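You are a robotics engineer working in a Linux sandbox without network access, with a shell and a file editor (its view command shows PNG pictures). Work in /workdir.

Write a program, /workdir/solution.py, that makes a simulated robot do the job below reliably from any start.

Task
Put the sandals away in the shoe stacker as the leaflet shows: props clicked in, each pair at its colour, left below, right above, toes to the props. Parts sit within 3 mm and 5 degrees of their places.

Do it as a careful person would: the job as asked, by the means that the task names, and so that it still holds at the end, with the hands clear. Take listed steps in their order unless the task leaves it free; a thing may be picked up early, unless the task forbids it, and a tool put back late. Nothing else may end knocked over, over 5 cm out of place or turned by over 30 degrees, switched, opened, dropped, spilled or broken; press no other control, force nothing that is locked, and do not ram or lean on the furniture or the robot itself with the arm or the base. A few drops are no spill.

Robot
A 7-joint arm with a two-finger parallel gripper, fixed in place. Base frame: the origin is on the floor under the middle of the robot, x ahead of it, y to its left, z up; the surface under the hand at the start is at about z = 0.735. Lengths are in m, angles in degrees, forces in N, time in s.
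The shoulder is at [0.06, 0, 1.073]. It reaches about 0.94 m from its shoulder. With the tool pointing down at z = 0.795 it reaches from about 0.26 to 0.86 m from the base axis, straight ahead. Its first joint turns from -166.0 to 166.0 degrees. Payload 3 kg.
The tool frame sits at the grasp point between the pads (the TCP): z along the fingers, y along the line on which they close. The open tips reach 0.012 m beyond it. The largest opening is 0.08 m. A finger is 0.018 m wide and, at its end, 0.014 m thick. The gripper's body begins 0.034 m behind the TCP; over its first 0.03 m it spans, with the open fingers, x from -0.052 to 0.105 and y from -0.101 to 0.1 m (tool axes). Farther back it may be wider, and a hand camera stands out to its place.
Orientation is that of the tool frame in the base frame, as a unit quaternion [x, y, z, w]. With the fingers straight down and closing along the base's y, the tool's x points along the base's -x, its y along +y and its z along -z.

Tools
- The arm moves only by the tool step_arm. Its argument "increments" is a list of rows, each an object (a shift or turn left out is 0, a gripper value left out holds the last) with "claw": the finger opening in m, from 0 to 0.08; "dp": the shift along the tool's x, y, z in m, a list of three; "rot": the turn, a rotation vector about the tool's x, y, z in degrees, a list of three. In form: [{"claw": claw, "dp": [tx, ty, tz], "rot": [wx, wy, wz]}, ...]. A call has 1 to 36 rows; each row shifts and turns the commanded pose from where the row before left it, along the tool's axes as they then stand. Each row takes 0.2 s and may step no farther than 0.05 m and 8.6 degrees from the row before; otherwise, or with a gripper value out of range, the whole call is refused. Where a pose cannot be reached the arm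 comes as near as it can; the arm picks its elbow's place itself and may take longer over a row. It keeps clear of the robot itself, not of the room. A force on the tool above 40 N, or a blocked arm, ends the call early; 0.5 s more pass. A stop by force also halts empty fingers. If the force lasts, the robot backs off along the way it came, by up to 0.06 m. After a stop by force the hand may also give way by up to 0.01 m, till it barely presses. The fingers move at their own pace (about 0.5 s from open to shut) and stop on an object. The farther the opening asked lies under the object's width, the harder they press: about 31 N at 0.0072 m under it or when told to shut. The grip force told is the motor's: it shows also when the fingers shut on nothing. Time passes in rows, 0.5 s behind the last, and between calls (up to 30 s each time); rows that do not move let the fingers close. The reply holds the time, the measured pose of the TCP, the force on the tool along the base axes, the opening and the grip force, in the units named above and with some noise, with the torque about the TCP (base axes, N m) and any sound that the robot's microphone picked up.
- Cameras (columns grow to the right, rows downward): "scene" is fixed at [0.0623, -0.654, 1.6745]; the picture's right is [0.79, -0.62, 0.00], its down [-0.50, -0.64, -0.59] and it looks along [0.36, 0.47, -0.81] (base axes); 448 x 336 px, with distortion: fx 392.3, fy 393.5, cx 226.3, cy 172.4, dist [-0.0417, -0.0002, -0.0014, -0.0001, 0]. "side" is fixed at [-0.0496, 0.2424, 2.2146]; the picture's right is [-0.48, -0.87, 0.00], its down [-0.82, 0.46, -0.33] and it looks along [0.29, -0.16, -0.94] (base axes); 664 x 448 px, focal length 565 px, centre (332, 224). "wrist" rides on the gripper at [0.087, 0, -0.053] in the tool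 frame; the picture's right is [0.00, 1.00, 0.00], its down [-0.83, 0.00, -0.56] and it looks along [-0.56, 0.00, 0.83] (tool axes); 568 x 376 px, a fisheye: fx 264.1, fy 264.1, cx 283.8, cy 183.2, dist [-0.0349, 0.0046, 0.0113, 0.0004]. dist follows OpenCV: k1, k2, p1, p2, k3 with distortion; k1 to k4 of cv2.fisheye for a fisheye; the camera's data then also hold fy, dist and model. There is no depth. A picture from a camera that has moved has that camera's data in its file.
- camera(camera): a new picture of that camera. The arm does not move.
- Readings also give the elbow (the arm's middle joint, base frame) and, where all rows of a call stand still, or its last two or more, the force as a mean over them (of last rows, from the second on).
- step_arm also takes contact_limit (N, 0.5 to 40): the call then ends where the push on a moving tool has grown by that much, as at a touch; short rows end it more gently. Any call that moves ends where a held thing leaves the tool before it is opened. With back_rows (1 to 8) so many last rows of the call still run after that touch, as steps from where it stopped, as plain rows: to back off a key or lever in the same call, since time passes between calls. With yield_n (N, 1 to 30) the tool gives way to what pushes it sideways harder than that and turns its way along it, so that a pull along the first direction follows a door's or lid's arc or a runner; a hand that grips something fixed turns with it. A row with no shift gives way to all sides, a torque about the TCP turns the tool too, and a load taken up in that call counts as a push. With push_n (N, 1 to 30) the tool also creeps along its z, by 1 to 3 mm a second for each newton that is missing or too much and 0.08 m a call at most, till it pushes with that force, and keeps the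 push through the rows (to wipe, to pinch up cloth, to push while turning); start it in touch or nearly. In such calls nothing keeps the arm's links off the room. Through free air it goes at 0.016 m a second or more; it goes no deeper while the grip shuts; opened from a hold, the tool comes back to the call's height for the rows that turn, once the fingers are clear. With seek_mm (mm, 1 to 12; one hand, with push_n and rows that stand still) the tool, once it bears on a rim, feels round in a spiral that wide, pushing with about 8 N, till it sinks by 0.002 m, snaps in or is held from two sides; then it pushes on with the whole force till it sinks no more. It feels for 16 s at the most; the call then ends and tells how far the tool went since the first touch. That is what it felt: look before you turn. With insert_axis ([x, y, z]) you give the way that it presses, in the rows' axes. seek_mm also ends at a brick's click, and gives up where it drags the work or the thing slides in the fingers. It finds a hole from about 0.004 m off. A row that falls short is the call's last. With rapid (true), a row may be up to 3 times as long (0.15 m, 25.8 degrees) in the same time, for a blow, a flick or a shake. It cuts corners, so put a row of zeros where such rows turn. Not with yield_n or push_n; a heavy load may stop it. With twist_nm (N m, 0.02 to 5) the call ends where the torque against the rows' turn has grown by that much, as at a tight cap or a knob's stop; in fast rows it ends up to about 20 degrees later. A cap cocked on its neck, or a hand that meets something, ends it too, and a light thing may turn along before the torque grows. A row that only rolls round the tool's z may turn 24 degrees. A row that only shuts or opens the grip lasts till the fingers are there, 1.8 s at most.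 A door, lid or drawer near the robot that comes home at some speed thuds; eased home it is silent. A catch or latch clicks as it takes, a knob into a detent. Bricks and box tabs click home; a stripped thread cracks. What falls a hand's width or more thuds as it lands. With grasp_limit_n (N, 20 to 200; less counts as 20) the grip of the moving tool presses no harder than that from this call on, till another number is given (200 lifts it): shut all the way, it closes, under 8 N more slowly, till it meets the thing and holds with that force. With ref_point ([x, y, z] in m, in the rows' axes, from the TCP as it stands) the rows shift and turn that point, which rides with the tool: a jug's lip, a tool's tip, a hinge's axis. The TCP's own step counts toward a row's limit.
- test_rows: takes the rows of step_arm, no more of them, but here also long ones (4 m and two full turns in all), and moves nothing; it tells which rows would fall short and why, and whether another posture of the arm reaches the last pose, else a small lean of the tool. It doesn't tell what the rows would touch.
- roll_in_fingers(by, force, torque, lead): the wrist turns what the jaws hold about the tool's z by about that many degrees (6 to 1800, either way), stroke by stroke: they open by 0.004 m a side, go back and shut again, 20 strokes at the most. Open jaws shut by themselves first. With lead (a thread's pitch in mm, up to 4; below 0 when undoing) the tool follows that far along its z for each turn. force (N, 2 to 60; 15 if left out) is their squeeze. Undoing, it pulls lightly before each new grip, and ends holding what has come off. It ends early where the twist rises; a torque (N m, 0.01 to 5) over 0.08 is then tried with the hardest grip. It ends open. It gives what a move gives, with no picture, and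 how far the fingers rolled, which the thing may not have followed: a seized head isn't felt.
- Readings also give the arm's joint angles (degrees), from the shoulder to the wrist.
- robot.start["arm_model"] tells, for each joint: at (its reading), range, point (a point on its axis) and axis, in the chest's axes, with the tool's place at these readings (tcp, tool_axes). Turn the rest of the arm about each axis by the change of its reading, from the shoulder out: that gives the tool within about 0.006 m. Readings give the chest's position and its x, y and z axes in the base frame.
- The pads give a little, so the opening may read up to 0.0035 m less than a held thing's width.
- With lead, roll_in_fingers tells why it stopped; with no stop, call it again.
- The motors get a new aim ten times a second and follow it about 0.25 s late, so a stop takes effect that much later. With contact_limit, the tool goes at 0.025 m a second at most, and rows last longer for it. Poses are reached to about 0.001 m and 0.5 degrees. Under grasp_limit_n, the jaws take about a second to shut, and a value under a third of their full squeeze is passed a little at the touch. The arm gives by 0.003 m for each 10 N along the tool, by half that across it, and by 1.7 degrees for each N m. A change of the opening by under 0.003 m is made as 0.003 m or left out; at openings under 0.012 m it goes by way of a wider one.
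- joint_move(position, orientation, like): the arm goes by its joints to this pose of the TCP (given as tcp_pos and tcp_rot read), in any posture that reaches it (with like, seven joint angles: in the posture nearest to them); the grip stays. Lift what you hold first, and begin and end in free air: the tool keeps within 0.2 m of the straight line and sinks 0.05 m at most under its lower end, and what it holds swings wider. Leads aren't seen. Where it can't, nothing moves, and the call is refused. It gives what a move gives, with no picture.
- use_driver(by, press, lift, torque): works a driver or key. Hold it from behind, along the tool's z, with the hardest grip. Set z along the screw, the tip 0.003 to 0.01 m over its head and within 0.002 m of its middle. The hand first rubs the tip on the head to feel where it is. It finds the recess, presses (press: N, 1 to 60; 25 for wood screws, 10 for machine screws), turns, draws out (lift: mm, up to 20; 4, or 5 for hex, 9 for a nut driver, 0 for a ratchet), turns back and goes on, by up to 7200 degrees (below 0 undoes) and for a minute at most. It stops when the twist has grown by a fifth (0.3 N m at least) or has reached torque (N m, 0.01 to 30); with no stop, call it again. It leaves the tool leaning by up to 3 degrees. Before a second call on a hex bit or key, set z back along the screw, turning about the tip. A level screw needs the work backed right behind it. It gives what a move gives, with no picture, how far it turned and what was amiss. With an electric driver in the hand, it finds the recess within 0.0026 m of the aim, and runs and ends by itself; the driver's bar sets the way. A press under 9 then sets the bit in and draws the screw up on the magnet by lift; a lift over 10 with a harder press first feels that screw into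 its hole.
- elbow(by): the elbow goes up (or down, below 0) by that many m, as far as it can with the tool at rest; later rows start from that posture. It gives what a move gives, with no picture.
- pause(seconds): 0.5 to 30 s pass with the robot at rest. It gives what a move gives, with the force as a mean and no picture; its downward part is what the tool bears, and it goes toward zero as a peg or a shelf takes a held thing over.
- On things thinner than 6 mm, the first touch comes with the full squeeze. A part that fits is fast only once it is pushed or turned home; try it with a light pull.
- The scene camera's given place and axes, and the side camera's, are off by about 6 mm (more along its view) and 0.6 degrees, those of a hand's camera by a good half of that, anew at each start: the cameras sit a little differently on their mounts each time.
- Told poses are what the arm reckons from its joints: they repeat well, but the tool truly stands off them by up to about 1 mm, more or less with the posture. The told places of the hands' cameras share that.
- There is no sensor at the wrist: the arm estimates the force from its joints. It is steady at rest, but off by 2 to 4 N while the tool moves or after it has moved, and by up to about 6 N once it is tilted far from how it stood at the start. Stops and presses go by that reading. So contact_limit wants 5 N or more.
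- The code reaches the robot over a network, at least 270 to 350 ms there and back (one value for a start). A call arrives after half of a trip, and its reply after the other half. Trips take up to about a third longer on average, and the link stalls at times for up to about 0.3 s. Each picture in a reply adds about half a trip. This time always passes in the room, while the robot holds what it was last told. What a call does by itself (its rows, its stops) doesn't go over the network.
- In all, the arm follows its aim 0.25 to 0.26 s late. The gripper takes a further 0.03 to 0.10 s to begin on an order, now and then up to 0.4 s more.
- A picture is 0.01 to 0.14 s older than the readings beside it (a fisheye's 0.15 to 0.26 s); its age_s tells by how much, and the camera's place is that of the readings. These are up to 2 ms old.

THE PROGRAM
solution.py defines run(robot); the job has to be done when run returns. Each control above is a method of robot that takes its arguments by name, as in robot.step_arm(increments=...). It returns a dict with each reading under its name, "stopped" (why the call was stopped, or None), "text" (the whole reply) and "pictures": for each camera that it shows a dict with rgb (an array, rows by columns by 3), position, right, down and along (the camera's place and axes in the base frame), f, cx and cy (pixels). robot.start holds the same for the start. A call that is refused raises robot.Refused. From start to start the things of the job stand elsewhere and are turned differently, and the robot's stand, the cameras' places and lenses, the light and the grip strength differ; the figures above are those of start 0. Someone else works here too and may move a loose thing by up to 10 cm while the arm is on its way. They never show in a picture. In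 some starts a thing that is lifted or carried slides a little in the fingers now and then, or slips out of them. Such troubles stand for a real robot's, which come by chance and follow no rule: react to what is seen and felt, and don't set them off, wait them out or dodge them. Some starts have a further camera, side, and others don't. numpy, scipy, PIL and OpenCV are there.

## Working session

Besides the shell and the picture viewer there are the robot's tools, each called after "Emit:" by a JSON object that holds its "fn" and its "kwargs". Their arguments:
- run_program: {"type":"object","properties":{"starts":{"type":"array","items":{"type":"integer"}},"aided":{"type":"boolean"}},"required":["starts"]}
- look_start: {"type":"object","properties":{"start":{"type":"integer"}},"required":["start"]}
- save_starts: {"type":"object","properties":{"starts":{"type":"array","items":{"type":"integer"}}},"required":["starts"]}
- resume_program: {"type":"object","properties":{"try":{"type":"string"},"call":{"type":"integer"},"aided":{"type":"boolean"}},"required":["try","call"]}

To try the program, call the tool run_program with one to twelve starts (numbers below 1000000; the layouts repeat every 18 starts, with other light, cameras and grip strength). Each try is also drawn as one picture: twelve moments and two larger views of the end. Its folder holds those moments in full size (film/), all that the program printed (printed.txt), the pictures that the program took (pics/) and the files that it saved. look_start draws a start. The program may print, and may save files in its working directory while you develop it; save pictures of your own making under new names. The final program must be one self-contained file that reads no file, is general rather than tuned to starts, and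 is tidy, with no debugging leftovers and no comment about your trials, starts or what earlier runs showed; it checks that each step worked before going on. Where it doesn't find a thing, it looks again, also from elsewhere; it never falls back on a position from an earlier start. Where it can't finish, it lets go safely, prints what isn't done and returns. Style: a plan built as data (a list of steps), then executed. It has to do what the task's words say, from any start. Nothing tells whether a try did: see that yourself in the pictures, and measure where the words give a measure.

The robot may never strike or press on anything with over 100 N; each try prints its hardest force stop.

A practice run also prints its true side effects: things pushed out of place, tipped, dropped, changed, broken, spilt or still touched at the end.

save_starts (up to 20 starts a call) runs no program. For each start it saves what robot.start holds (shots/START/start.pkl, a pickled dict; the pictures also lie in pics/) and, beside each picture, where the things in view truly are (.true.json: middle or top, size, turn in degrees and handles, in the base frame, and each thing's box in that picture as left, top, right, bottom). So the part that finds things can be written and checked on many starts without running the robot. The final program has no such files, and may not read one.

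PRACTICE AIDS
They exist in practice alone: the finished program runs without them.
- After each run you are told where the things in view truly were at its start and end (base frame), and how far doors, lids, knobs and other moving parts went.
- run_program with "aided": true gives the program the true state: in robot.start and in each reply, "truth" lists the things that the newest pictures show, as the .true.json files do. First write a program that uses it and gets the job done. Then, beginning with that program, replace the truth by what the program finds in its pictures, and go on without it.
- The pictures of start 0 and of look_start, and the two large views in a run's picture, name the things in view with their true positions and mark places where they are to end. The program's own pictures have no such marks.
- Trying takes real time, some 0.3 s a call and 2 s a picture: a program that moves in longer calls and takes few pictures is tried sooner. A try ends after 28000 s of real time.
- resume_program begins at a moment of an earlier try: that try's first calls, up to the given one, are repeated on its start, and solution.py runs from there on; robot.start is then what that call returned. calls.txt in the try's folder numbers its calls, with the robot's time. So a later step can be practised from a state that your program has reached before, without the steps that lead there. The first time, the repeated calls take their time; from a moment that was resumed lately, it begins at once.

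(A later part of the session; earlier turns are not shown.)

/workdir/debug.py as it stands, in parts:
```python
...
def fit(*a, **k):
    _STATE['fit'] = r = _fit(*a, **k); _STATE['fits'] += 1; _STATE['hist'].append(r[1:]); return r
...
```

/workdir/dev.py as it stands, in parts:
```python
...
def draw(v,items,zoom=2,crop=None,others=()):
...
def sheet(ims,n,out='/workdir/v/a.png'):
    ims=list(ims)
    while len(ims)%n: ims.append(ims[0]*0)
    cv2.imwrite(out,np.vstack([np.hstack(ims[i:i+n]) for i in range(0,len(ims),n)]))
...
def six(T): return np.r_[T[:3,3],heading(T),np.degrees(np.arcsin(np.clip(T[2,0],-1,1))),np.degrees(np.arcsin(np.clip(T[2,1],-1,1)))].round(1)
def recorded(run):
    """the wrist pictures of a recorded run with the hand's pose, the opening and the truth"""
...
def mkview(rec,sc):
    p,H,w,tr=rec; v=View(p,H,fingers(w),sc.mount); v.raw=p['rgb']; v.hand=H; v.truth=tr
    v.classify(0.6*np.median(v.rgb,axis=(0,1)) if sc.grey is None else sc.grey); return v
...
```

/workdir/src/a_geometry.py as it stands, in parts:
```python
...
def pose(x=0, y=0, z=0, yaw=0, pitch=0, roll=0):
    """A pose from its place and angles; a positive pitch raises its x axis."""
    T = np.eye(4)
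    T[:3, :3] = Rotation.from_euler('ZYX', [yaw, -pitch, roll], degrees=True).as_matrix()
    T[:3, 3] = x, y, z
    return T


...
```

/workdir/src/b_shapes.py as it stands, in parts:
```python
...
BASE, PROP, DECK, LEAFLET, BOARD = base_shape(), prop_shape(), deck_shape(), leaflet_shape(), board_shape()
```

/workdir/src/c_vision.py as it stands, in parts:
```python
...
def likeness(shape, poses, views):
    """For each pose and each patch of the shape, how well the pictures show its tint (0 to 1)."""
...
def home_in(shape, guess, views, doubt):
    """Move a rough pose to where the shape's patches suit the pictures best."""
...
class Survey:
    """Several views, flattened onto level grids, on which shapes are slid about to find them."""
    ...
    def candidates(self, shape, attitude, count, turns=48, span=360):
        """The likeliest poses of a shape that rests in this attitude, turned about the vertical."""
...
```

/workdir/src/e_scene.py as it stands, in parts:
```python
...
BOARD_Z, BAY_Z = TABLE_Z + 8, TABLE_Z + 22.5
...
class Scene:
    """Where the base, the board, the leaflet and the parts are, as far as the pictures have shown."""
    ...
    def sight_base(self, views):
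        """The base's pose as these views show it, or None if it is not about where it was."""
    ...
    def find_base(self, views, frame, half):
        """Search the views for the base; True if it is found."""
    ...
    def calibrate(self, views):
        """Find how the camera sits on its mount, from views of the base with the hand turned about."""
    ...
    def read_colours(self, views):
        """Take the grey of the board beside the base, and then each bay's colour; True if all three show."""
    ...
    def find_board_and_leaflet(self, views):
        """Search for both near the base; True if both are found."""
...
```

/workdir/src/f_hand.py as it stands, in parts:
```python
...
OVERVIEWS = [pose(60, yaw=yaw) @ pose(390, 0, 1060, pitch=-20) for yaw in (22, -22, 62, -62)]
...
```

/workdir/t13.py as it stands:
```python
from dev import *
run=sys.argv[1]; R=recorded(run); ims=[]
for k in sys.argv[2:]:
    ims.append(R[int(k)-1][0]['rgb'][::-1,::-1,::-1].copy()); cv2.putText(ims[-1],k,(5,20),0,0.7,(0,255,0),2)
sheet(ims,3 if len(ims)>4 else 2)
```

Emit:
{"fn": "run_program", "kwargs": {"starts": [20,21,22,23,24,25,27,28,29,31,32,34], "aided": true}}

```text
start 20: the program ran to its end; ended at 770 s after 402 calls; force stops 0; side effects: none; picture: runs/013_start20/film.png
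truly, at the start (base frame, m): red beach sandal middle [0.594, -0.42, 0.763], turned -84.0 degrees; stacker deck middle [0.497, 0.208, 0.753], turned -90.0 degrees; red beach sandal middle [0.447, 0.425, 0.763], turned 117.0 degrees; yellow beach sandal middle [0.29, 0.342, 0.763], turned -78.0 degrees; stacker deck middle [0.317, 0.032, 0.753], turned 180.0 degrees; yellow beach sandal middle [0.323, -0.385, 0.763], turned 65.0 degrees; blue beach sandal middle [0.562, 0.35, 0.763], turned -88.0 degrees; stacker deck middle [0.497, -0.224, 0.753], turned -90.0 degrees; blue beach sandal middle [0.447, -0.366, 0.763], turned 91.0 degrees; deck prop middle [0.317, 0.204, 0.78], turned 0.0 degrees; deck prop middle [0.317, -0.143, 0.78], turned 0.0 degrees; deck prop middle [0.317, -0.218, 0.78], turned 0.0 degrees; stacker base middle [0.497, -0.008, 0.763], turned -90.0 degrees; grey work board middle [0.447, -0.008, 0.739], turned -90.0 degrees; stacker leaflet middle [0.74, 0.02, 0.868], turned -92.0 degrees
truly, at the end (base frame, m): red beach sandal middle [0.496, 0.092, 0.777], turned 0.0 degrees; stacker deck middle [0.499, 0.092, 0.812], turned -90.0 degrees; red beach sandal middle [0.475, 0.092, 0.825], turned 0.0 degrees; yellow beach sandal middle [0.496, -0.006, 0.777], turned 0.0 degrees; stacker deck middle [0.497, -0.009, 0.811], turned -90.0 degrees; yellow beach sandal middle [0.475, -0.008, 0.825], turned -1.0 degrees; blue beach sandal middle [0.497, -0.108, 0.777], turned 0.0 degrees; stacker deck middle [0.497, -0.107, 0.811], turned -90.0 degrees; blue beach sandal middle [0.475, -0.107, 0.825], turned 0.0 degrees; deck prop middle [0.597, 0.092, 0.795], turned -91.0 degrees; deck prop middle [0.597, -0.008, 0.795], turned -90.0 degrees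; deck prop middle [0.597, -0.108, 0.795], turned -91.0 degrees; stacker base middle [0.497, -0.008, 0.763], turned -90.0 degrees; grey work board middle [0.447, -0.008, 0.739], turned -90.0 degrees
Looking again: no left red sandal is to be seen
Looking again: it slipped out of the fingers
Looking again: it found no way there; nothing moved
calls 401 pics 93 time 769.6

start 21: the program ran to its end; ended at 674 s after 367 calls; force stops 0; side effects: none; picture: runs/013_start21/film.png
truly, at the start (base frame, m): red beach sandal middle [0.714, 0.282, 0.763], turned -166.0 degrees; stacker deck middle [0.24, 0.605, 0.753], turned -45.0 degrees; red beach sandal middle [0.078, 0.688, 0.763], turned 132.0 degrees; yellow beach sandal middle [0.011, 0.563, 0.763], turned -74.0 degrees; stacker deck middle [0.237, 0.353, 0.753], turned -135.0 degrees; yellow beach sandal middle [0.535, 0.088, 0.763], turned 129.0 degrees; blue beach sandal middle [0.185, 0.751, 0.763], turned -43.0 degrees; stacker deck middle [0.545, 0.299, 0.753], turned -45.0 degrees; blue beach sandal middle [0.61, 0.163, 0.763], turned 136.0 degrees; deck prop middle [0.115, 0.474, 0.78], turned 45.0 degrees; deck prop middle [0.361, 0.229, 0.78], turned 45.0 degrees; deck prop middle [0.414, 0.176, 0.78], turned 45.0 degrees; grey work board middle [0.357, 0.416, 0.739], turned -45.0 degrees; stacker base middle [0.392, 0.452, 0.763], turned -45.0 degrees
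truly, at the end (base frame, m): red beach sandal middle [0.321, 0.52, 0.777], turned 44.0 degrees; stacker deck middle [0.323, 0.522, 0.811], turned -45.0 degrees; red beach sandal middle [0.306, 0.506, 0.825], turned 45.0 degrees; yellow beach sandal middle [0.392, 0.451, 0.777], turned 45.0 degrees; stacker deck middle [0.393, 0.452, 0.811], turned -45.0 degrees; yellow beach sandal middle [0.377, 0.435, 0.825], turned 44.0 degrees; blue beach sandal middle [0.462, 0.38, 0.777], turned 45.0 degrees; stacker deck middle [0.464, 0.38, 0.811], turned -45.0 degrees; blue beach sandal middle [0.447, 0.365, 0.825], turned 45.0 degrees; deck prop middle [0.393, 0.593, 0.795], turned -46.0 degrees; deck prop middle [0.464, 0.522, 0.795], turned 135.0 degrees; deck prop middle [0.534, 0.452, 0.795], turned -45.0 degrees; stacker base middle [0.393, 0.452, 0.763], turned -45.0 degrees; grey work board middle [0.357, 0.417, 0.739], turned -45.0 degrees; stacker leaflet middle [0.57, 0.616, 0.868], turned -45.0 degrees
Looking again: the right red sandal has shifted too far in the fingers
Looking again: the fingers missed the right red sandal
calls 367 pics 84 time 673.0

start 22: the program ran to its end; ended at 522 s after 294 calls; force stops 0; side effects: none; picture: runs/013_start22/film.png
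truly, at the start (base frame, m): red beach sandal middle [0.732, 0.302, 0.763], turned -136.0 degrees; stacker deck middle [0.275, 0.64, 0.753], turned -45.0 degrees; red beach sandal middle [0.139, 0.705, 0.763], turned -42.0 degrees; yellow beach sandal middle [-0.013, 0.672, 0.763], turned -1.0 degrees; stacker deck middle [0.272, 0.388, 0.753], turned -135.0 degrees; yellow beach sandal middle [0.608, 0.078, 0.763], turned 158.0 degrees; blue beach sandal middle [0.22, 0.786, 0.763], turned -43.0 degrees; stacker deck middle [0.581, 0.334, 0.753], turned -45.0 degrees; blue beach sandal middle [0.645, 0.199, 0.763], turned 136.0 degrees; deck prop middle [0.151, 0.51, 0.78], turned 45.0 degrees; deck prop middle [0.396, 0.264, 0.78], turned 45.0 degrees; deck prop middle [0.449, 0.211, 0.78], turned 45.0 degrees; stacker base middle [0.428, 0.487, 0.763], turned -45.0 degrees; grey work board middle [0.392, 0.452, 0.739], turned -45.0 degrees
truly, at the end (base frame, m): red beach sandal middle [0.354, 0.559, 0.777], turned 45.0 degrees; stacker deck middle [0.354, 0.56, 0.811], turned -45.0 degrees; red beach sandal middle [0.34, 0.543, 0.825], turned 45.0 degrees; yellow beach sandal middle [0.427, 0.488, 0.777], turned 44.0 degrees; stacker deck middle [0.426, 0.489, 0.811], turned -45.0 degrees; yellow beach sandal middle [0.41, 0.473, 0.825], turned 47.0 degrees; blue beach sandal middle [0.496, 0.417, 0.777], turned 44.0 degrees; stacker deck middle [0.497, 0.419, 0.811], turned -45.0 degrees; blue beach sandal middle [0.481, 0.403, 0.825], turned 47.0 degrees; deck prop middle [0.426, 0.63, 0.795], turned -45.0 degrees; deck prop middle [0.497, 0.56, 0.795], turned 135.0 degrees; deck prop middle [0.568, 0.49, 0.795], turned 135.0 degrees; stacker base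 middle [0.426, 0.489, 0.763], turned -45.0 degrees; grey work board middle [0.393, 0.452, 0.739], turned -45.0 degrees
calls 294 pics 64 time 521.5

start 23: the program ran to its end; ended at 491 s after 288 calls; force stops 0; side effects: none; picture: runs/013_start23/film.png
truly, at the start (base frame, m): red beach sandal middle [0.62, -0.324, 0.763], turned -99.0 degrees; stacker deck middle [0.547, 0.258, 0.753], turned -90.0 degrees; red beach sandal middle [0.486, 0.37, 0.763], turned 32.0 degrees; yellow beach sandal middle [0.34, 0.462, 0.763], turned 96.0 degrees; stacker deck middle [0.366, 0.098, 0.753], turned 5.0 degrees; yellow beach sandal middle [0.398, -0.35, 0.763], turned 82.0 degrees; blue beach sandal middle [0.627, 0.381, 0.763], turned 90.0 degrees; stacker deck middle [0.547, -0.174, 0.753], turned -90.0 degrees; blue beach sandal middle [0.497, -0.316, 0.763], turned 91.0 degrees; deck prop middle [0.367, 0.254, 0.78], turned 0.0 degrees; deck prop middle [0.367, -0.093, 0.78], turned 0.0 degrees; deck prop middle [0.367, -0.168, 0.78], turned 0.0 degrees; stacker base middle [0.547, 0.042, 0.763], turned -90.0 degrees; grey work board middle [0.497, 0.042, 0.739], turned -90.0 degrees; stacker leaflet middle [0.837, 0.057, 0.868], turned -79.0 degrees
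truly, at the end (base frame, m): red beach sandal middle [0.546, 0.142, 0.777], turned -1.0 degrees; stacker deck middle [0.548, 0.142, 0.811], turned -90.0 degrees; red beach sandal middle [0.525, 0.142, 0.825], turned 1.0 degrees; yellow beach sandal middle [0.546, 0.042, 0.777], turned -1.0 degrees; stacker deck middle [0.548, 0.043, 0.811], turned -90.0 degrees; yellow beach sandal middle [0.524, 0.043, 0.825], turned 0.0 degrees; blue beach sandal middle [0.546, -0.057, 0.777], turned -1.0 degrees; stacker deck middle [0.548, -0.058, 0.811], turned -90.0 degrees; blue beach sandal middle [0.525, -0.058, 0.825], turned 0.0 degrees; deck prop middle [0.647, 0.142, 0.795], turned -91.0 degrees; deck prop middle [0.647, 0.042, 0.795], turned 89.0 degrees; deck prop middle [0.647, -0.058, 0.795], turned 90.0 degrees; stacker base middle [0.547, 0.042, 0.763], turned -90.0 degrees; grey work board middle [0.497, 0.042, 0.739], turned -90.0 degrees
calls 288 pics 64 time 490.1

start 24: the program ran to its end; ended at 571 s after 305 calls; force stops 0; side effects: none; picture: runs/013_start24/film.png
truly, at the start (base frame, m): red beach sandal middle [0.612, -0.342, 0.763], turned 57.0 degrees; stacker deck middle [0.547, 0.308, 0.753], turned -90.0 degrees; red beach sandal middle [0.515, 0.503, 0.763], turned -88.0 degrees; yellow beach sandal middle [0.369, 0.432, 0.763], turned 85.0 degrees; stacker deck middle [0.367, 0.132, 0.753], turned 180.0 degrees; yellow beach sandal middle [0.364, -0.303, 0.763], turned -144.0 degrees; blue beach sandal middle [0.612, 0.45, 0.763], turned -88.0 degrees; stacker deck middle [0.547, -0.124, 0.753], turned -90.0 degrees; blue beach sandal middle [0.497, -0.266, 0.763], turned 91.0 degrees; deck prop middle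 [0.367, 0.304, 0.78], turned 0.0 degrees; deck prop middle [0.367, -0.043, 0.78], turned 0.0 degrees; deck prop middle [0.367, -0.118, 0.78], turned 0.0 degrees; stacker base middle [0.547, 0.092, 0.763], turned -90.0 degrees; grey work board middle [0.497, 0.092, 0.739], turned -90.0 degrees
truly, at the end (base frame, m): red beach sandal middle [0.546, 0.192, 0.777], turned 0.0 degrees; stacker deck middle [0.547, 0.193, 0.811], turned -90.0 degrees; red beach sandal middle [0.524, 0.191, 0.825], turned 0.0 degrees; yellow beach sandal middle [0.545, 0.092, 0.777], turned 1.0 degrees; stacker deck middle [0.548, 0.093, 0.811], turned -90.0 degrees; yellow beach sandal middle [0.524, 0.092, 0.825], turned 1.0 degrees; blue beach sandal middle [0.546, -0.008, 0.777], turned 0.0 degrees; stacker deck middle [0.547, -0.007, 0.811], turned -90.0 degrees; blue beach sandal middle [0.525, -0.007, 0.825], turned 0.0 degrees; deck prop middle [0.647, 0.192, 0.795], turned -90.0 degrees; deck prop middle [0.647, 0.092, 0.795], turned 90.0 degrees; deck prop middle [0.647, -0.008, 0.795], turned 90.0 degrees; stacker base middle [0.547, 0.092, 0.763], turned -90.0 degrees; grey work board middle [0.497, 0.092, 0.739], turned -90.0 degrees
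calls 305 pics 68 time 570.3

start 25: the program ran to its end; ended at 495 s after 276 calls; force stops 1, the hardest at 40 N; side effects: none; picture: runs/013_start25/film.png
truly, at the start (base frame, m): red beach sandal middle [0.612, -0.266, 0.763], turned 94.0 degrees; stacker deck middle [0.547, 0.308, 0.753], turned -90.0 degrees; red beach sandal middle [0.503, 0.527, 0.763], turned 101.0 degrees; yellow beach sandal middle [0.39, 0.533, 0.763], turned 81.0 degrees; stacker deck middle [0.371, 0.158, 0.753], turned -7.0 degrees; yellow beach sandal middle [0.382, -0.266, 0.763], turned 88.0 degrees; blue beach sandal middle [0.612, 0.45, 0.763], turned -88.0 degrees; stacker deck middle [0.547, -0.124, 0.753], turned -90.0 degrees; blue beach sandal middle [0.497, -0.266, 0.763], turned 91.0 degrees; deck prop middle [0.367, 0.304, 0.78], turned 0.0 degrees; deck prop middle [0.367, -0.043, 0.78], turned 0.0 degrees; deck prop middle [0.367, -0.118, 0.78], turned 0.0 degrees
truly, at the end (base frame, m): red beach sandal middle [0.547, 0.19, 0.777], turned -1.0 degrees; stacker deck middle [0.549, 0.191, 0.811], turned -90.0 degrees; red beach sandal middle [0.525, 0.191, 0.825], turned 0.0 degrees; yellow beach sandal middle [0.547, 0.091, 0.777], turned 0.0 degrees; stacker deck middle [0.548, 0.09, 0.811], turned -91.0 degrees; yellow beach sandal middle [0.524, 0.091, 0.825], turned 0.0 degrees; blue beach sandal middle [0.547, -0.01, 0.777], turned -2.0 degrees; stacker deck middle [0.548, -0.009, 0.811], turned -90.0 degrees; blue beach sandal middle [0.525, -0.009, 0.825], turned 1.0 degrees; deck prop middle [0.649, 0.19, 0.795], turned -90.0 degrees; deck prop middle [0.648, 0.09, 0.795], turned -91.0 degrees; deck prop middle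 [0.648, -0.01, 0.795], turned 89.0 degrees; stacker base middle [0.548, 0.09, 0.763], turned -90.0 degrees; grey work board middle [0.497, 0.092, 0.739], turned -90.0 degrees; stacker leaflet middle [0.834, 0.057, 0.868], turned -90.0 degrees
calls 276 pics 61 time 494.8

start 27: the program ran to its end; ended at 633 s after 337 calls; force stops 0; side effects: none; picture: runs/013_start27/film.png
truly, at the start (base frame, m): red beach sandal middle [0.685, 0.253, 0.763], turned 136.0 degrees; stacker deck middle [0.24, 0.605, 0.753], turned -45.0 degrees; red beach sandal middle [0.104, 0.67, 0.763], turned -42.0 degrees; yellow beach sandal middle [-0.008, 0.627, 0.763], turned 114.0 degrees; stacker deck middle [0.219, 0.366, 0.753], turned 44.0 degrees; yellow beach sandal middle [0.569, 0.088, 0.763], turned -49.0 degrees; blue beach sandal middle [0.185, 0.751, 0.763], turned -43.0 degrees; stacker deck middle [0.545, 0.299, 0.753], turned -45.0 degrees; blue beach sandal middle [0.619, 0.188, 0.763], turned 136.0 degrees; deck prop middle [0.115, 0.474, 0.78], turned 45.0 degrees; deck prop middle [0.361, 0.229, 0.78], turned 45.0 degrees; deck prop middle [0.414, 0.176, 0.78], turned 45.0 degrees; grey work board middle [0.357, 0.416, 0.739], turned -45.0 degrees; stacker base middle [0.392, 0.452, 0.763], turned -45.0 degrees
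truly, at the end (base frame, m): red beach sandal middle [0.319, 0.526, 0.777], turned 46.0 degrees; stacker deck middle [0.319, 0.526, 0.811], turned -44.0 degrees; red beach sandal middle [0.303, 0.51, 0.825], turned 46.0 degrees; yellow beach sandal middle [0.389, 0.454, 0.777], turned 47.0 degrees; stacker deck middle [0.392, 0.455, 0.811], turned -44.0 degrees; yellow beach sandal middle [0.374, 0.439, 0.825], turned 46.0 degrees; blue beach sandal middle [0.462, 0.385, 0.777], turned 46.0 degrees; stacker deck middle [0.462, 0.386, 0.811], turned -44.0 degrees; blue beach sandal middle [0.447, 0.37, 0.825], turned 46.0 degrees; deck prop middle [0.389, 0.597, 0.795], turned -45.0 degrees; deck prop middle [0.461, 0.527, 0.795], turned 136.0 degrees; deck prop middle [0.532, 0.458, 0.795], turned -44.0 degrees; stacker base middle [0.391, 0.456, 0.763], turned -44.0 degrees; grey work board middle [0.357, 0.417, 0.739], turned -45.0 degrees
Looking again: it slipped out of the fingers
Looking again: it slipped out of the fingers
calls 337 pics 76 time 632.0

start 28: the program ran to its end; ended at 415 s after 242 calls; force stops 0; side effects: none; picture: runs/013_start28/film.png
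truly, at the start (base frame, m): red beach sandal middle [0.666, 0.248, 0.763], turned 130.0 degrees; stacker deck middle [0.204, 0.64, 0.753], turned -45.0 degrees; red beach sandal middle [0.069, 0.705, 0.763], turned -42.0 degrees; yellow beach sandal middle [-0.013, 0.623, 0.763], turned -47.0 degrees; stacker deck middle [0.202, 0.388, 0.753], turned -135.0 degrees; yellow beach sandal middle [0.559, 0.098, 0.763], turned -41.0 degrees; blue beach sandal middle [0.222, 0.845, 0.759], turned -23.0 degrees; stacker deck middle [0.51, 0.334, 0.753], turned -45.0 degrees; blue beach sandal middle [0.575, 0.199, 0.763], turned 136.0 degrees; deck prop middle [0.08, 0.51, 0.78], turned 45.0 degrees; deck prop middle [0.325, 0.264, 0.78], turned 45.0 degrees; deck prop middle [0.378, 0.211, 0.78], turned 45.0 degrees; grey work board middle [0.322, 0.452, 0.739], turned -45.0 degrees; stacker base middle [0.357, 0.487, 0.763], turned -45.0 degrees
truly, at the end (base frame, m): red beach sandal middle [0.666, 0.248, 0.763], turned 130.0 degrees; stacker deck middle [0.204, 0.64, 0.753], turned -45.0 degrees; red beach sandal middle [0.069, 0.705, 0.763], turned -42.0 degrees; yellow beach sandal middle [-0.013, 0.623, 0.763], turned -47.0 degrees; stacker deck middle [0.202, 0.388, 0.753], turned -135.0 degrees; yellow beach sandal middle [0.559, 0.098, 0.763], turned -41.0 degrees; blue beach sandal middle [0.222, 0.845, 0.759], turned -23.0 degrees; stacker deck middle [0.51, 0.334, 0.753], turned -45.0 degrees; blue beach sandal middle [0.575, 0.199, 0.763], turned 136.0 degrees; deck prop middle [0.08, 0.51, 0.78], turned 45.0 degrees; deck prop middle [0.325, 0.264, 0.78], turned 45.0 degrees; deck prop middle [0.378, 0.211, 0.78], turned 45.0 degrees; grey work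 board middle [0.322, 0.452, 0.739], turned -45.0 degrees; stacker base middle [0.357, 0.487, 0.763], turned -45.0 degrees
Looking again: the stacker and its leaflet could not be made out
Looking again: the stacker and its leaflet could not be made out
Looking again: the stacker and its leaflet could not be made out
Looking again: the stacker and its leaflet could not be made out
Looking again: the stacker and its leaflet could not be made out
Looking again: the stacker and its leaflet could not be made out
Looking again: the stacker and its leaflet could not be made out
Not done: the prop in the yellow bay
Not done: the prop in the red bay
Not done: the prop in the blue bay
Not done: the left yellow sandal in the yellow bay
Not done: the left red sandal in the red bay
Not done: the left blue sandal in the blue bay
Not done: the deck in the yellow bay
Not done: the deck in the red bay
Not done: the deck in the blue bay
Not done: the right yellow sandal in the yellow bay
Not done: the right red sandal in the red bay
Not done: the right blue sandal in the blue bay
calls 242 pics 78 time 414.6

start 29: the program ran to its end; ended at 701 s after 375 calls; force stops 0; side effects: none; picture: runs/013_start29/film.png
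truly, at the start (base frame, m): red beach sandal middle [0.645, -0.393, 0.763], turned -175.0 degrees; stacker deck middle [0.547, 0.258, 0.753], turned -90.0 degrees; red beach sandal middle [0.497, 0.4, 0.763], turned -87.0 degrees; yellow beach sandal middle [0.366, 0.429, 0.763], turned -48.0 degrees; stacker deck middle [0.367, 0.082, 0.753], turned -180.0 degrees; yellow beach sandal middle [0.362, -0.326, 0.763], turned 89.0 degrees; blue beach sandal middle [0.735, 0.381, 0.759], turned 155.0 degrees; stacker deck middle [0.547, -0.174, 0.753], turned -90.0 degrees; blue beach sandal middle [0.497, -0.316, 0.763], turned 91.0 degrees; deck prop middle [0.367, 0.254, 0.78], turned 0.0 degrees; deck prop middle [0.367, -0.093, 0.78], turned 0.0 degrees; deck prop middle [0.367, -0.168, 0.78], turned 0.0 degrees; stacker base middle [0.547, 0.042, 0.763], turned -90.0 degrees; grey work board middle [0.497, 0.042, 0.739], turned -90.0 degrees; stacker leaflet middle [0.837, 0.052, 0.868], turned -103.0 degrees
truly, at the end (base frame, m): red beach sandal middle [0.545, 0.141, 0.777], turned 0.0 degrees; stacker deck middle [0.547, 0.143, 0.811], turned -90.0 degrees; red beach sandal middle [0.525, 0.142, 0.825], turned 0.0 degrees; yellow beach sandal middle [0.545, 0.042, 0.777], turned -1.0 degrees; stacker deck middle [0.547, 0.043, 0.811], turned -90.0 degrees; yellow beach sandal middle [0.525, 0.043, 0.825], turned 0.0 degrees; blue beach sandal middle [0.548, -0.058, 0.777], turned 0.0 degrees; stacker deck middle [0.547, -0.057, 0.811], turned -90.0 degrees; blue beach sandal middle [0.526, -0.058, 0.825], turned 0.0 degrees; deck prop middle [0.647, 0.142, 0.795], turned -90.0 degrees; deck prop middle [0.647, 0.042, 0.795], turned 90.0 degrees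; deck prop middle [0.647, -0.058, 0.795], turned 90.0 degrees; stacker base middle [0.547, 0.042, 0.763], turned -90.0 degrees; grey work board middle [0.497, 0.042, 0.739], turned -90.0 degrees
Looking again: the fingers met something at the deck
Looking again: it slipped out of the fingers
Looking again: it slipped out of the fingers
calls 375 pics 84 time 700.5

start 31: the program ran to its end; ended at 538 s after 284 calls; force stops 0; side effects: none; picture: runs/013_start31/film.png
truly, at the start (base frame, m): red beach sandal middle [0.692, 0.287, 0.763], turned 10.0 degrees; stacker deck middle [0.24, 0.605, 0.753], turned -45.0 degrees; red beach sandal middle [0.104, 0.67, 0.763], turned -42.0 degrees; yellow beach sandal middle [-0.003, 0.615, 0.763], turned 134.0 degrees; stacker deck middle [0.237, 0.353, 0.753], turned -135.0 degrees; yellow beach sandal middle [0.529, 0.082, 0.763], turned 133.0 degrees; blue beach sandal middle [0.185, 0.751, 0.763], turned -43.0 degrees; stacker deck middle [0.545, 0.299, 0.753], turned -45.0 degrees; blue beach sandal middle [0.61, 0.163, 0.763], turned 136.0 degrees; deck prop middle [0.115, 0.474, 0.78], turned 45.0 degrees; deck prop middle [0.361, 0.229, 0.78], turned 45.0 degrees; deck prop middle [0.414, 0.176, 0.78], turned 45.0 degrees; grey work board middle [0.357, 0.416, 0.739], turned -45.0 degrees; stacker base middle [0.392, 0.452, 0.763], turned -45.0 degrees
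truly, at the end (base frame, m): red beach sandal middle [0.32, 0.522, 0.777], turned 45.0 degrees; stacker deck middle [0.323, 0.524, 0.811], turned -45.0 degrees; red beach sandal middle [0.305, 0.508, 0.825], turned 45.0 degrees; yellow beach sandal middle [0.392, 0.451, 0.777], turned 45.0 degrees; stacker deck middle [0.392, 0.452, 0.811], turned -45.0 degrees; yellow beach sandal middle [0.376, 0.437, 0.825], turned 45.0 degrees; blue beach sandal middle [0.462, 0.381, 0.777], turned 44.0 degrees; stacker deck middle [0.464, 0.381, 0.811], turned -45.0 degrees; blue beach sandal middle [0.448, 0.367, 0.825], turned 44.0 degrees; deck prop middle [0.393, 0.594, 0.795], turned -45.0 degrees; deck prop middle [0.463, 0.523, 0.795], turned 135.0 degrees; deck prop middle [0.534, 0.452, 0.795], turned 135.0 degrees; stacker base middle [0.393, 0.452, 0.763], turned -45.0 degrees; grey work board middle [0.357, 0.417, 0.739], turned -45.0 degrees
calls 284 pics 62 time 537.7

start 32: the program ran to its end; ended at 675 s after 321 calls; force stops 0; side effects: none; picture: runs/013_start32/film.png
truly, at the start (base frame, m): red beach sandal middle [0.692, 0.316, 0.763], turned 139.0 degrees; stacker deck middle [0.24, 0.675, 0.753], turned -45.0 degrees; red beach sandal middle [0.104, 0.741, 0.763], turned -42.0 degrees; yellow beach sandal middle [0.054, 0.635, 0.763], turned 137.0 degrees; stacker deck middle [0.237, 0.424, 0.753], turned -135.0 degrees; yellow beach sandal middle [0.529, 0.153, 0.763], turned 133.0 degrees; blue beach sandal middle [0.256, 0.812, 0.763], turned -136.0 degrees; stacker deck middle [0.545, 0.37, 0.753], turned -45.0 degrees; blue beach sandal middle [0.61, 0.234, 0.763], turned 136.0 degrees; deck prop middle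 [0.115, 0.545, 0.78], turned 45.0 degrees; deck prop middle [0.361, 0.3, 0.78], turned 45.0 degrees; deck prop middle [0.414, 0.247, 0.78], turned 45.0 degrees; stacker base middle [0.392, 0.523, 0.763], turned -45.0 degrees; grey work board middle [0.357, 0.487, 0.739], turned -45.0 degrees; stacker leaflet middle [0.613, 0.698, 0.868], turned -39.0 degrees
truly, at the end (base frame, m): red beach sandal middle [0.32, 0.594, 0.777], turned 45.0 degrees; stacker deck middle [0.269, 0.651, 0.762], turned -46.0 degrees; red beach sandal middle [0.104, 0.741, 0.763], turned -42.0 degrees; yellow beach sandal middle [0.391, 0.524, 0.777], turned 46.0 degrees; stacker deck middle [0.391, 0.525, 0.811], turned -45.0 degrees; yellow beach sandal middle [0.529, 0.153, 0.763], turned 133.0 degrees; blue beach sandal middle [0.462, 0.454, 0.777], turned 46.0 degrees; stacker deck middle [0.545, 0.37, 0.753], turned -45.0 degrees; blue beach sandal middle [0.61, 0.234, 0.763], turned 136.0 degrees; deck prop middle [0.391, 0.666, 0.795], turned -45.0 degrees; deck prop middle [0.462, 0.596, 0.795], turned -45.0 degrees; deck prop middle [0.533, 0.525, 0.795], turned 135.0 degrees; stacker base middle [0.392, 0.524, 0.763], turned -45.0 degrees; grey work board middle [0.357, 0.487, 0.739], turned -45.0 degrees; stacker leaflet middle [0.613, 0.698, 0.868], turned -39.0 degrees
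Looking again: it slipped out of the fingers
Looking again: the deck cannot be taken where it lies
Looking again: the deck cannot be taken where it lies
Looking again: the deck cannot be taken where it lies
Looking again: the deck cannot be taken where it lies
Looking again: the deck cannot be taken where it lies
Not done: the deck in the red bay
Not done: the deck in the blue bay
Not done: the right yellow sandal in the yellow bay
Not done: the right red sandal in the red bay
Not done: the right blue sandal in the blue bay
calls 321 pics 76 time 675.1

start 34: the program ran to its end; ended at 521 s after 281 calls; force stops 0; side effects: none; picture: runs/013_start34/film.png
truly, at the start (base frame, m): red beach sandal middle [0.793, 0.084, 0.763], turned 92.0 degrees; stacker deck middle [0.275, 0.499, 0.753], turned -45.0 degrees; red beach sandal middle [0.163, 0.589, 0.763], turned 147.0 degrees; yellow beach sandal middle [0.024, 0.557, 0.763], turned -40.0 degrees; stacker deck middle [0.272, 0.247, 0.753], turned -135.0 degrees; yellow beach sandal middle [0.564, -0.024, 0.763], turned 133.0 degrees; blue beach sandal middle [0.268, 0.675, 0.763], turned -77.0 degrees; stacker deck middle [0.581, 0.193, 0.753], turned -45.0 degrees; blue beach sandal middle [0.645, 0.057, 0.763], turned 136.0 degrees; deck prop middle [0.151, 0.368, 0.78], turned 45.0 degrees; deck prop middle [0.396, 0.123, 0.78], turned 45.0 degrees; deck prop middle [0.449, 0.07, 0.78], turned 45.0 degrees; stacker base middle [0.428, 0.346, 0.763], turned -45.0 degrees; grey work board middle [0.392, 0.31, 0.739], turned -45.0 degrees
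truly, at the end (base frame, m): red beach sandal middle [0.357, 0.415, 0.777], turned 45.0 degrees; stacker deck middle [0.358, 0.416, 0.811], turned -45.0 degrees; red beach sandal middle [0.341, 0.401, 0.825], turned 45.0 degrees; yellow beach sandal middle [0.429, 0.346, 0.777], turned 44.0 degrees; stacker deck middle [0.428, 0.346, 0.811], turned -45.0 degrees; yellow beach sandal middle [0.412, 0.33, 0.825], turned 45.0 degrees; blue beach sandal middle [0.499, 0.275, 0.777], turned 44.0 degrees; stacker deck middle [0.498, 0.275, 0.811], turned -45.0 degrees; blue beach sandal middle [0.483, 0.26, 0.825], turned 45.0 degrees; deck prop middle [0.428, 0.487, 0.795], turned -45.0 degrees; deck prop middle [0.499, 0.417, 0.795], turned 135.0 degrees; deck prop middle [0.57, 0.346, 0.795], turned -45.0 degrees; stacker base middle [0.428, 0.346, 0.763], turned -45.0 degrees; grey work board middle [0.393, 0.31, 0.739], turned -45.0 degrees
calls 281 pics 61 time 519.8
```

```bash
cd /workdir; head -24 runs/013_start28/log.txt | cut -c1-220; python3 t13.py 013_start28 1 2 3 4 5 6
```

```text
[  0 p0   0.0] SURVEY
[  4 p1   4.8] find_base True (array([354.8, 482.9, 757.5,  45. ,   0. ,   0. ]), 'truth: not in view') 0.5s
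[ 22 p7  37.5] calibrate True [0.6, 0.87, 0.53, -0.13, 0.09, -0.07] [355.8 486.9 757.8  45.    0.    0. ] err [-1.   0.8  0.8] yaw 0.0 tilt 0.0/0
[ 22 p7  37.5] colours True [100.5  96.7  82.4] {'red': 100, 'yellow': 0, 'blue': -100}
[ 22 p7  37.5]    base (array([-0. ,  0. ,  0. , -0. , -0.1, -0.1]), 'err [-1.   0.8  0.8] yaw 0.0 tilt 0.1/0') share 0.94 n 4676
[ 22 p7  37.5] board False [-48.8   0.2 -14.5  -0.1  -0.   -0. ] None
[ 37 p12  64.2]    base (array([-0. ,  0. ,  0. ,  0. , -0. , -0.1]), 'err [-1.   0.8  0.8] yaw 0.0 tilt 0.1/0') share 0.95 n 6952
[ 37 p12  64.2] board False [-49.    0.2 -14.5  -0.   -0.    0. ] None
[ 37 p12  64.2] TROUBLE <run_path>.Trouble: the stacker and its leaflet could not be made out [ 44.3 642.3 927.3  85.1 -15.   -0.3] w 80.1
[ 38 p12  67.9] SURVEY
[ 56 p18  96.0]    base (array([ 0.1,  0.1,  0.2,  0. , -0. , -0.1]), 'err [-1.   0.9  1. ] yaw 0.0 tilt 0.1/0') share 0.95 n 4652
[ 56 p18  96.0] board False [-48.8   0.1 -14.5  -0.   -0.    0. ] None
[ 71 p23 120.8]    base (array([ 0. , -0. ,  0.1, -0. ,  0. , -0.1]), 'err [-0.9  0.9  0.9] yaw 0.0 tilt 0.1/0') share 0.95 n 6910
[ 71 p23 120.8] board False [-49.    0.2 -14.5  -0.   -0.    0. ] None
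[ 71 p23 120.8] TROUBLE <run_path>.Trouble: the stacker and its leaflet could not be made out [ 44.4 641.9 927.8  85.1 -15.2  -0.1] w 80.1
[ 72 p23 125.7] SURVEY
[ 90 p29 153.9]    base (array([-0. ,  0. ,  0.3,  0. , -0.1, -0. ]), 'err [-1.   0.9  1.1] yaw 0.0 tilt 0.1/0') share 0.94 n 4705
[ 90 p29 153.9] board False [-48.7   0.1 -14.5  -0.   -0.    0. ] None
[105 p34 178.8]    base (array([-0. , -0. ,  0.1, -0. ,  0. , -0.1]), 'err [-1.   0.9  0.9] yaw 0.0 tilt 0.1/0') share 0.95 n 6920
[105 p34 178.8] board False [-48.9   0.2 -14.5  -0.   -0.    0. ] None
[105 p34 178.8] TROUBLE <run_path>.Trouble: the stacker and its leaflet could not be made out [ 44.3 642.7 928.2  84.8 -14.9   0.1] w 80.1
[106 p34 183.6] SURVEY
[124 p40 212.1]    base (array([-0.1, -0.1, -0. , -0. , -0. , -0.1]), 'err [-1.1  0.8  0.8] yaw 0.0 tilt 0.1/0') share 0.93 n 4717
[124 p40 212.1] board False [-49.    0.4 -14.5  -0.   -0.   -0. ] None
```

View /workdir/v/a.png

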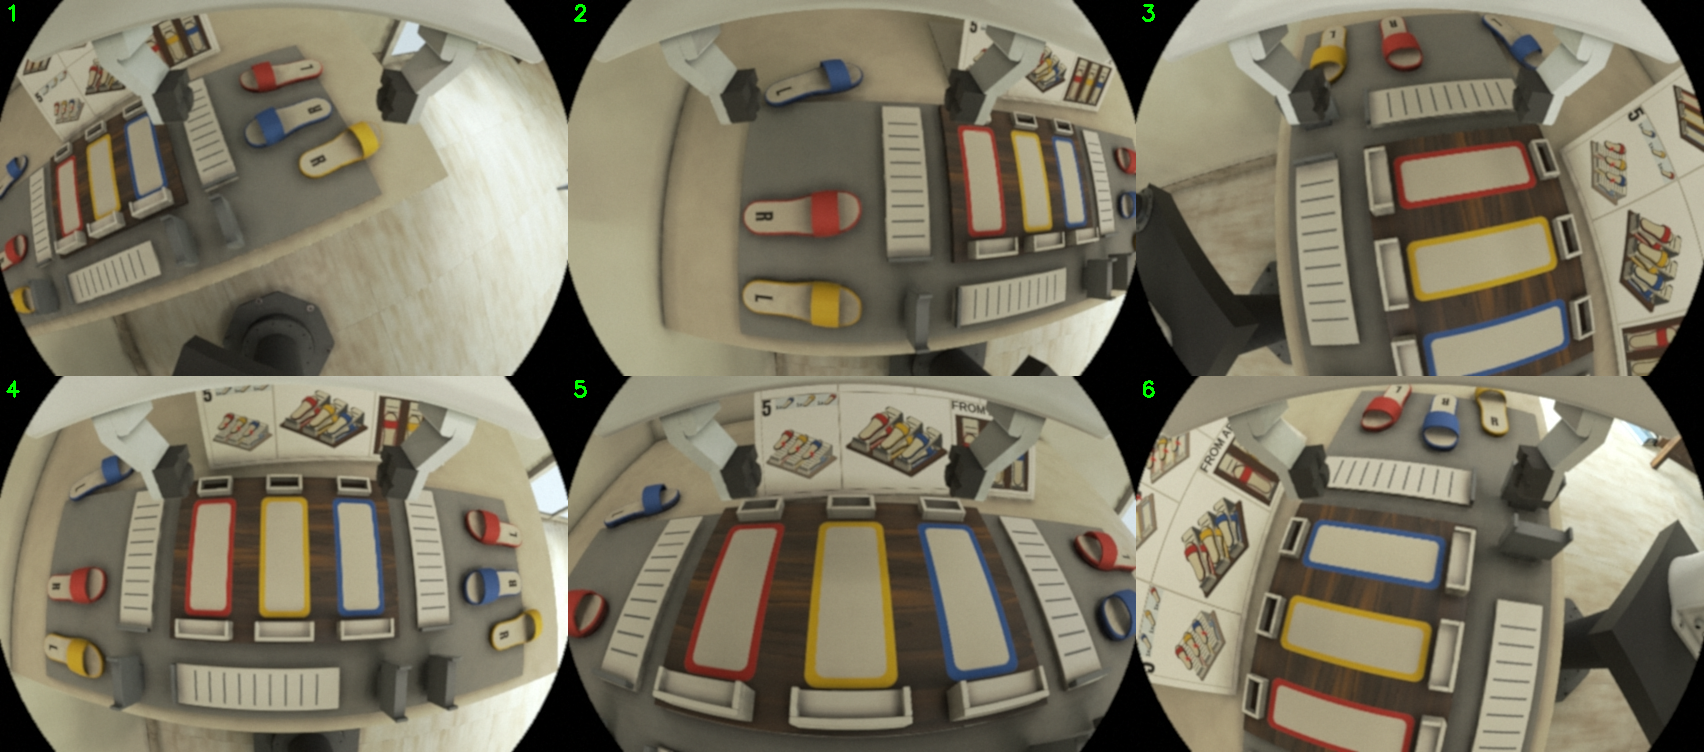

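```bash
cd /workdir; cat > t25.py <<'EOF'
from dev import *
run=sys.argv[1]
R=recorded(run); sc=Scene(); v=mkview(R[0],sc); ov=OVERVIEWS[0]
assert sc.find_base([v],ov@pose(pitch=20)@pose(z=BAY_Z-1060),(330,520))
V=[mkview(r,sc) for r in R[1:7]]
sc.calibrate(V); sc.read_colours(V); sc.sight_base(V); print(sc.find_board_and_leaflet(V))
items=[]
for m,T in Survey(V, sc.board @ pose(270, 0, -8), (160, 200)).candidates(LEAFLET, pose(yaw=-40), 3, 16, 80):
    T1=home_in(LEAFLET,T,V,np.array((4,4,.1,.1,.1,4))); r=fit(LEAFLET,T1,V,(5,5,1,.3,.3,5))
    print(m,six(inv(sc.board)@T),six(inv(sc.board)@T1),six(inv(sc.board)@r[0]),r[1:],likeness(LEAFLET,r[0][None],V)); items.append((LEAFLET,r[0]))
print([t for v in V for t in v.truth if 'leaf' in t['name']][:1])
sheet([draw(v,items[:1],1) for v in V],3)
EOF
python3 t25.py 013_start28
```

```text
False
1.950156 [334.  52.  -8. -40.   0.  -0.] [337.5  53.6  -8.  -39.5  -0.    0. ] [338.8  55.6  -8.  -39.5  -0.   -0. ] (np.float64(0.14780649775480495), 571) [[0.   0.57 0.98 0.35 0.74]]
1.7661151 [298.  52.  -8. -25.   0.  -0.] [307.9  50.3  -8.  -28.6  -0.   -0. ] [298.7  50.   -8.3 -31.   -0.   -0. ] (np.float64(0.20961393956179358), 578) [[0.   0.62 0.   0.42 0.7 ]]
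1.6270044 [198.  32.  -8.  20.   0.  -0.] [199.7  33.3  -8.   19.3  -0.   -0. ] [199.6  30.9  -7.8  21.2   0.   -0.1] (np.float64(0.2030700623468299), 617) [[0.   0.84 0.   0.35 0.67]]
[{'name': 'stacker leaflet', 'centre': [0.598, 0.612, 0.868], 'size': [0.42, 0.193, 0.265], 'yaw': -41.0, 'tilt': 0, 'foot_top_z': [0.735, 1.0]}]
```

View /workdir/v/a.png

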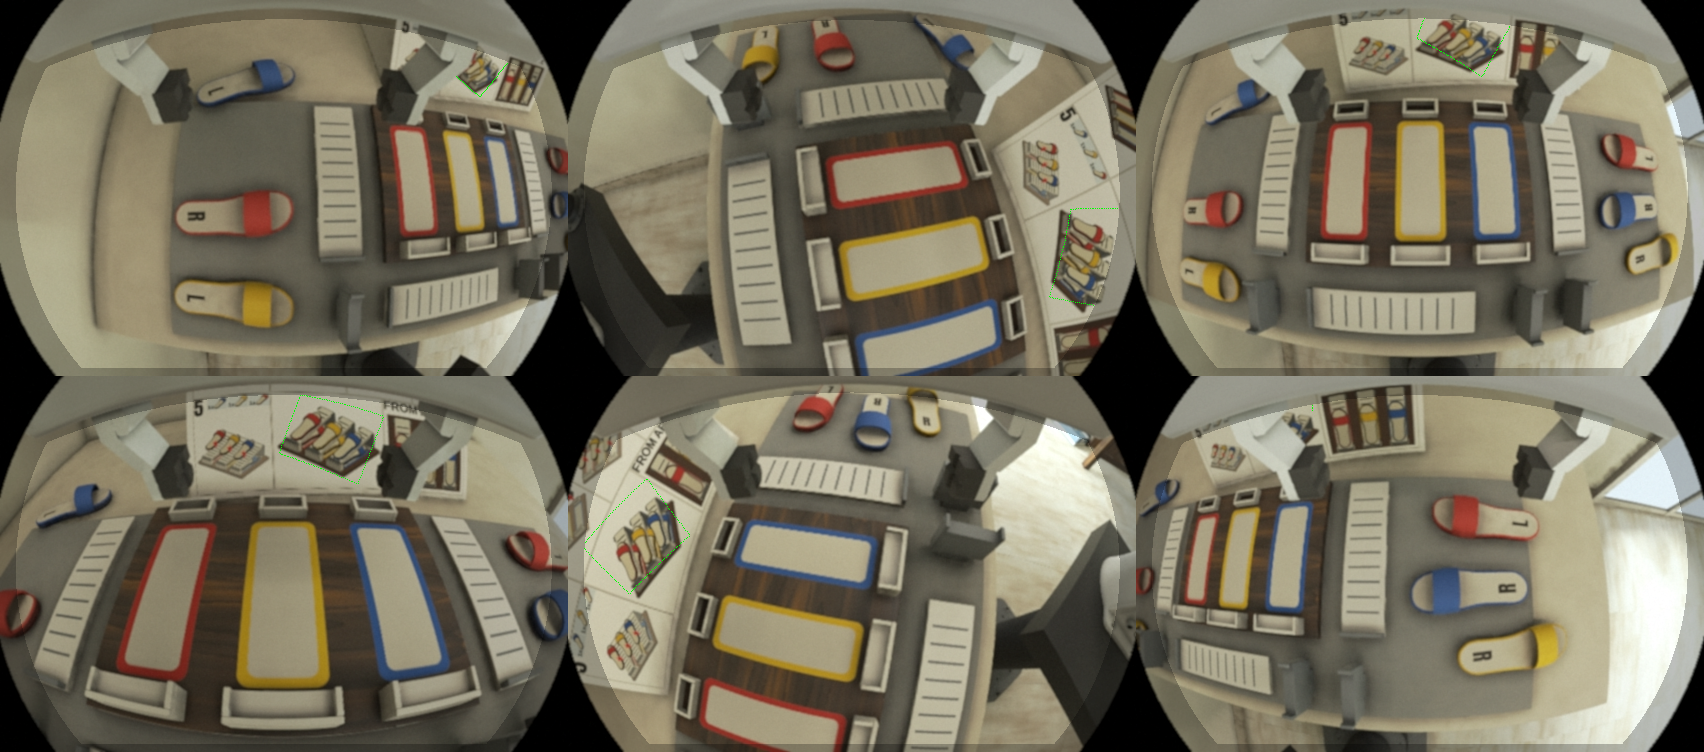

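```bash
cd /workdir; cat >> t25.py <<'EOF'
t=[t for v in V for t in v.truth if 'leaf' in t['name']][0]
G=pose(t['centre'][0]*1000,t['centre'][1]*1000,735,t['yaw']+90)@pose(-80)
r=fit(LEAFLET,G,V,(15,15,1,.3,.3,5),reaches=(16,12,8,5,3,3,2)); print(six(inv(sc.board)@G),six(inv(sc.board)@r[0]),r[1:],likeness(LEAFLET,r[0][None],V))
sheet([draw(V[i],[(LEAFLET,r[0])],4,(80,60)) for i in (0,5)],2)
EOF
python3 t25.py 013_start28
```

```text
False
1.950156 [334.  52.  -8. -40.   0.  -0.] [337.5  53.6  -8.  -39.5  -0.    0. ] [338.8  55.6  -8.  -39.5  -0.   -0. ] (np.float64(0.14780649775480495), 571) [[0.   0.57 0.98 0.35 0.74]]
1.7661151 [298.  52.  -8. -25.   0.  -0.] [307.9  50.3  -8.  -28.6  -0.   -0. ] [298.7  50.   -8.3 -31.   -0.   -0. ] (np.float64(0.20961393956179358), 578) [[0.   0.62 0.   0.42 0.7 ]]
1.6270044 [198.  32.  -8.  20.   0.  -0.] [199.7  33.3  -8.   19.3  -0.   -0. ] [199.6  30.9  -7.8  21.2   0.   -0.1] (np.float64(0.2030700623468299), 617) [[0.   0.84 0.   0.35 0.67]]
[{'name': 'stacker leaflet', 'centre': [0.598, 0.612, 0.868], 'size': [0.42, 0.193, 0.265], 'yaw': -41.0, 'tilt': 0, 'foot_top_z': [0.735, 1.0]}]
[228.9 -88.4  -8.3   4.1   0.    0. ] [209.7 -90.8  -7.7   4.9   0.1   0.1] (np.float64(0.9831987169351155), 408) [[1.   1.   0.   0.83 0.68]]
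```

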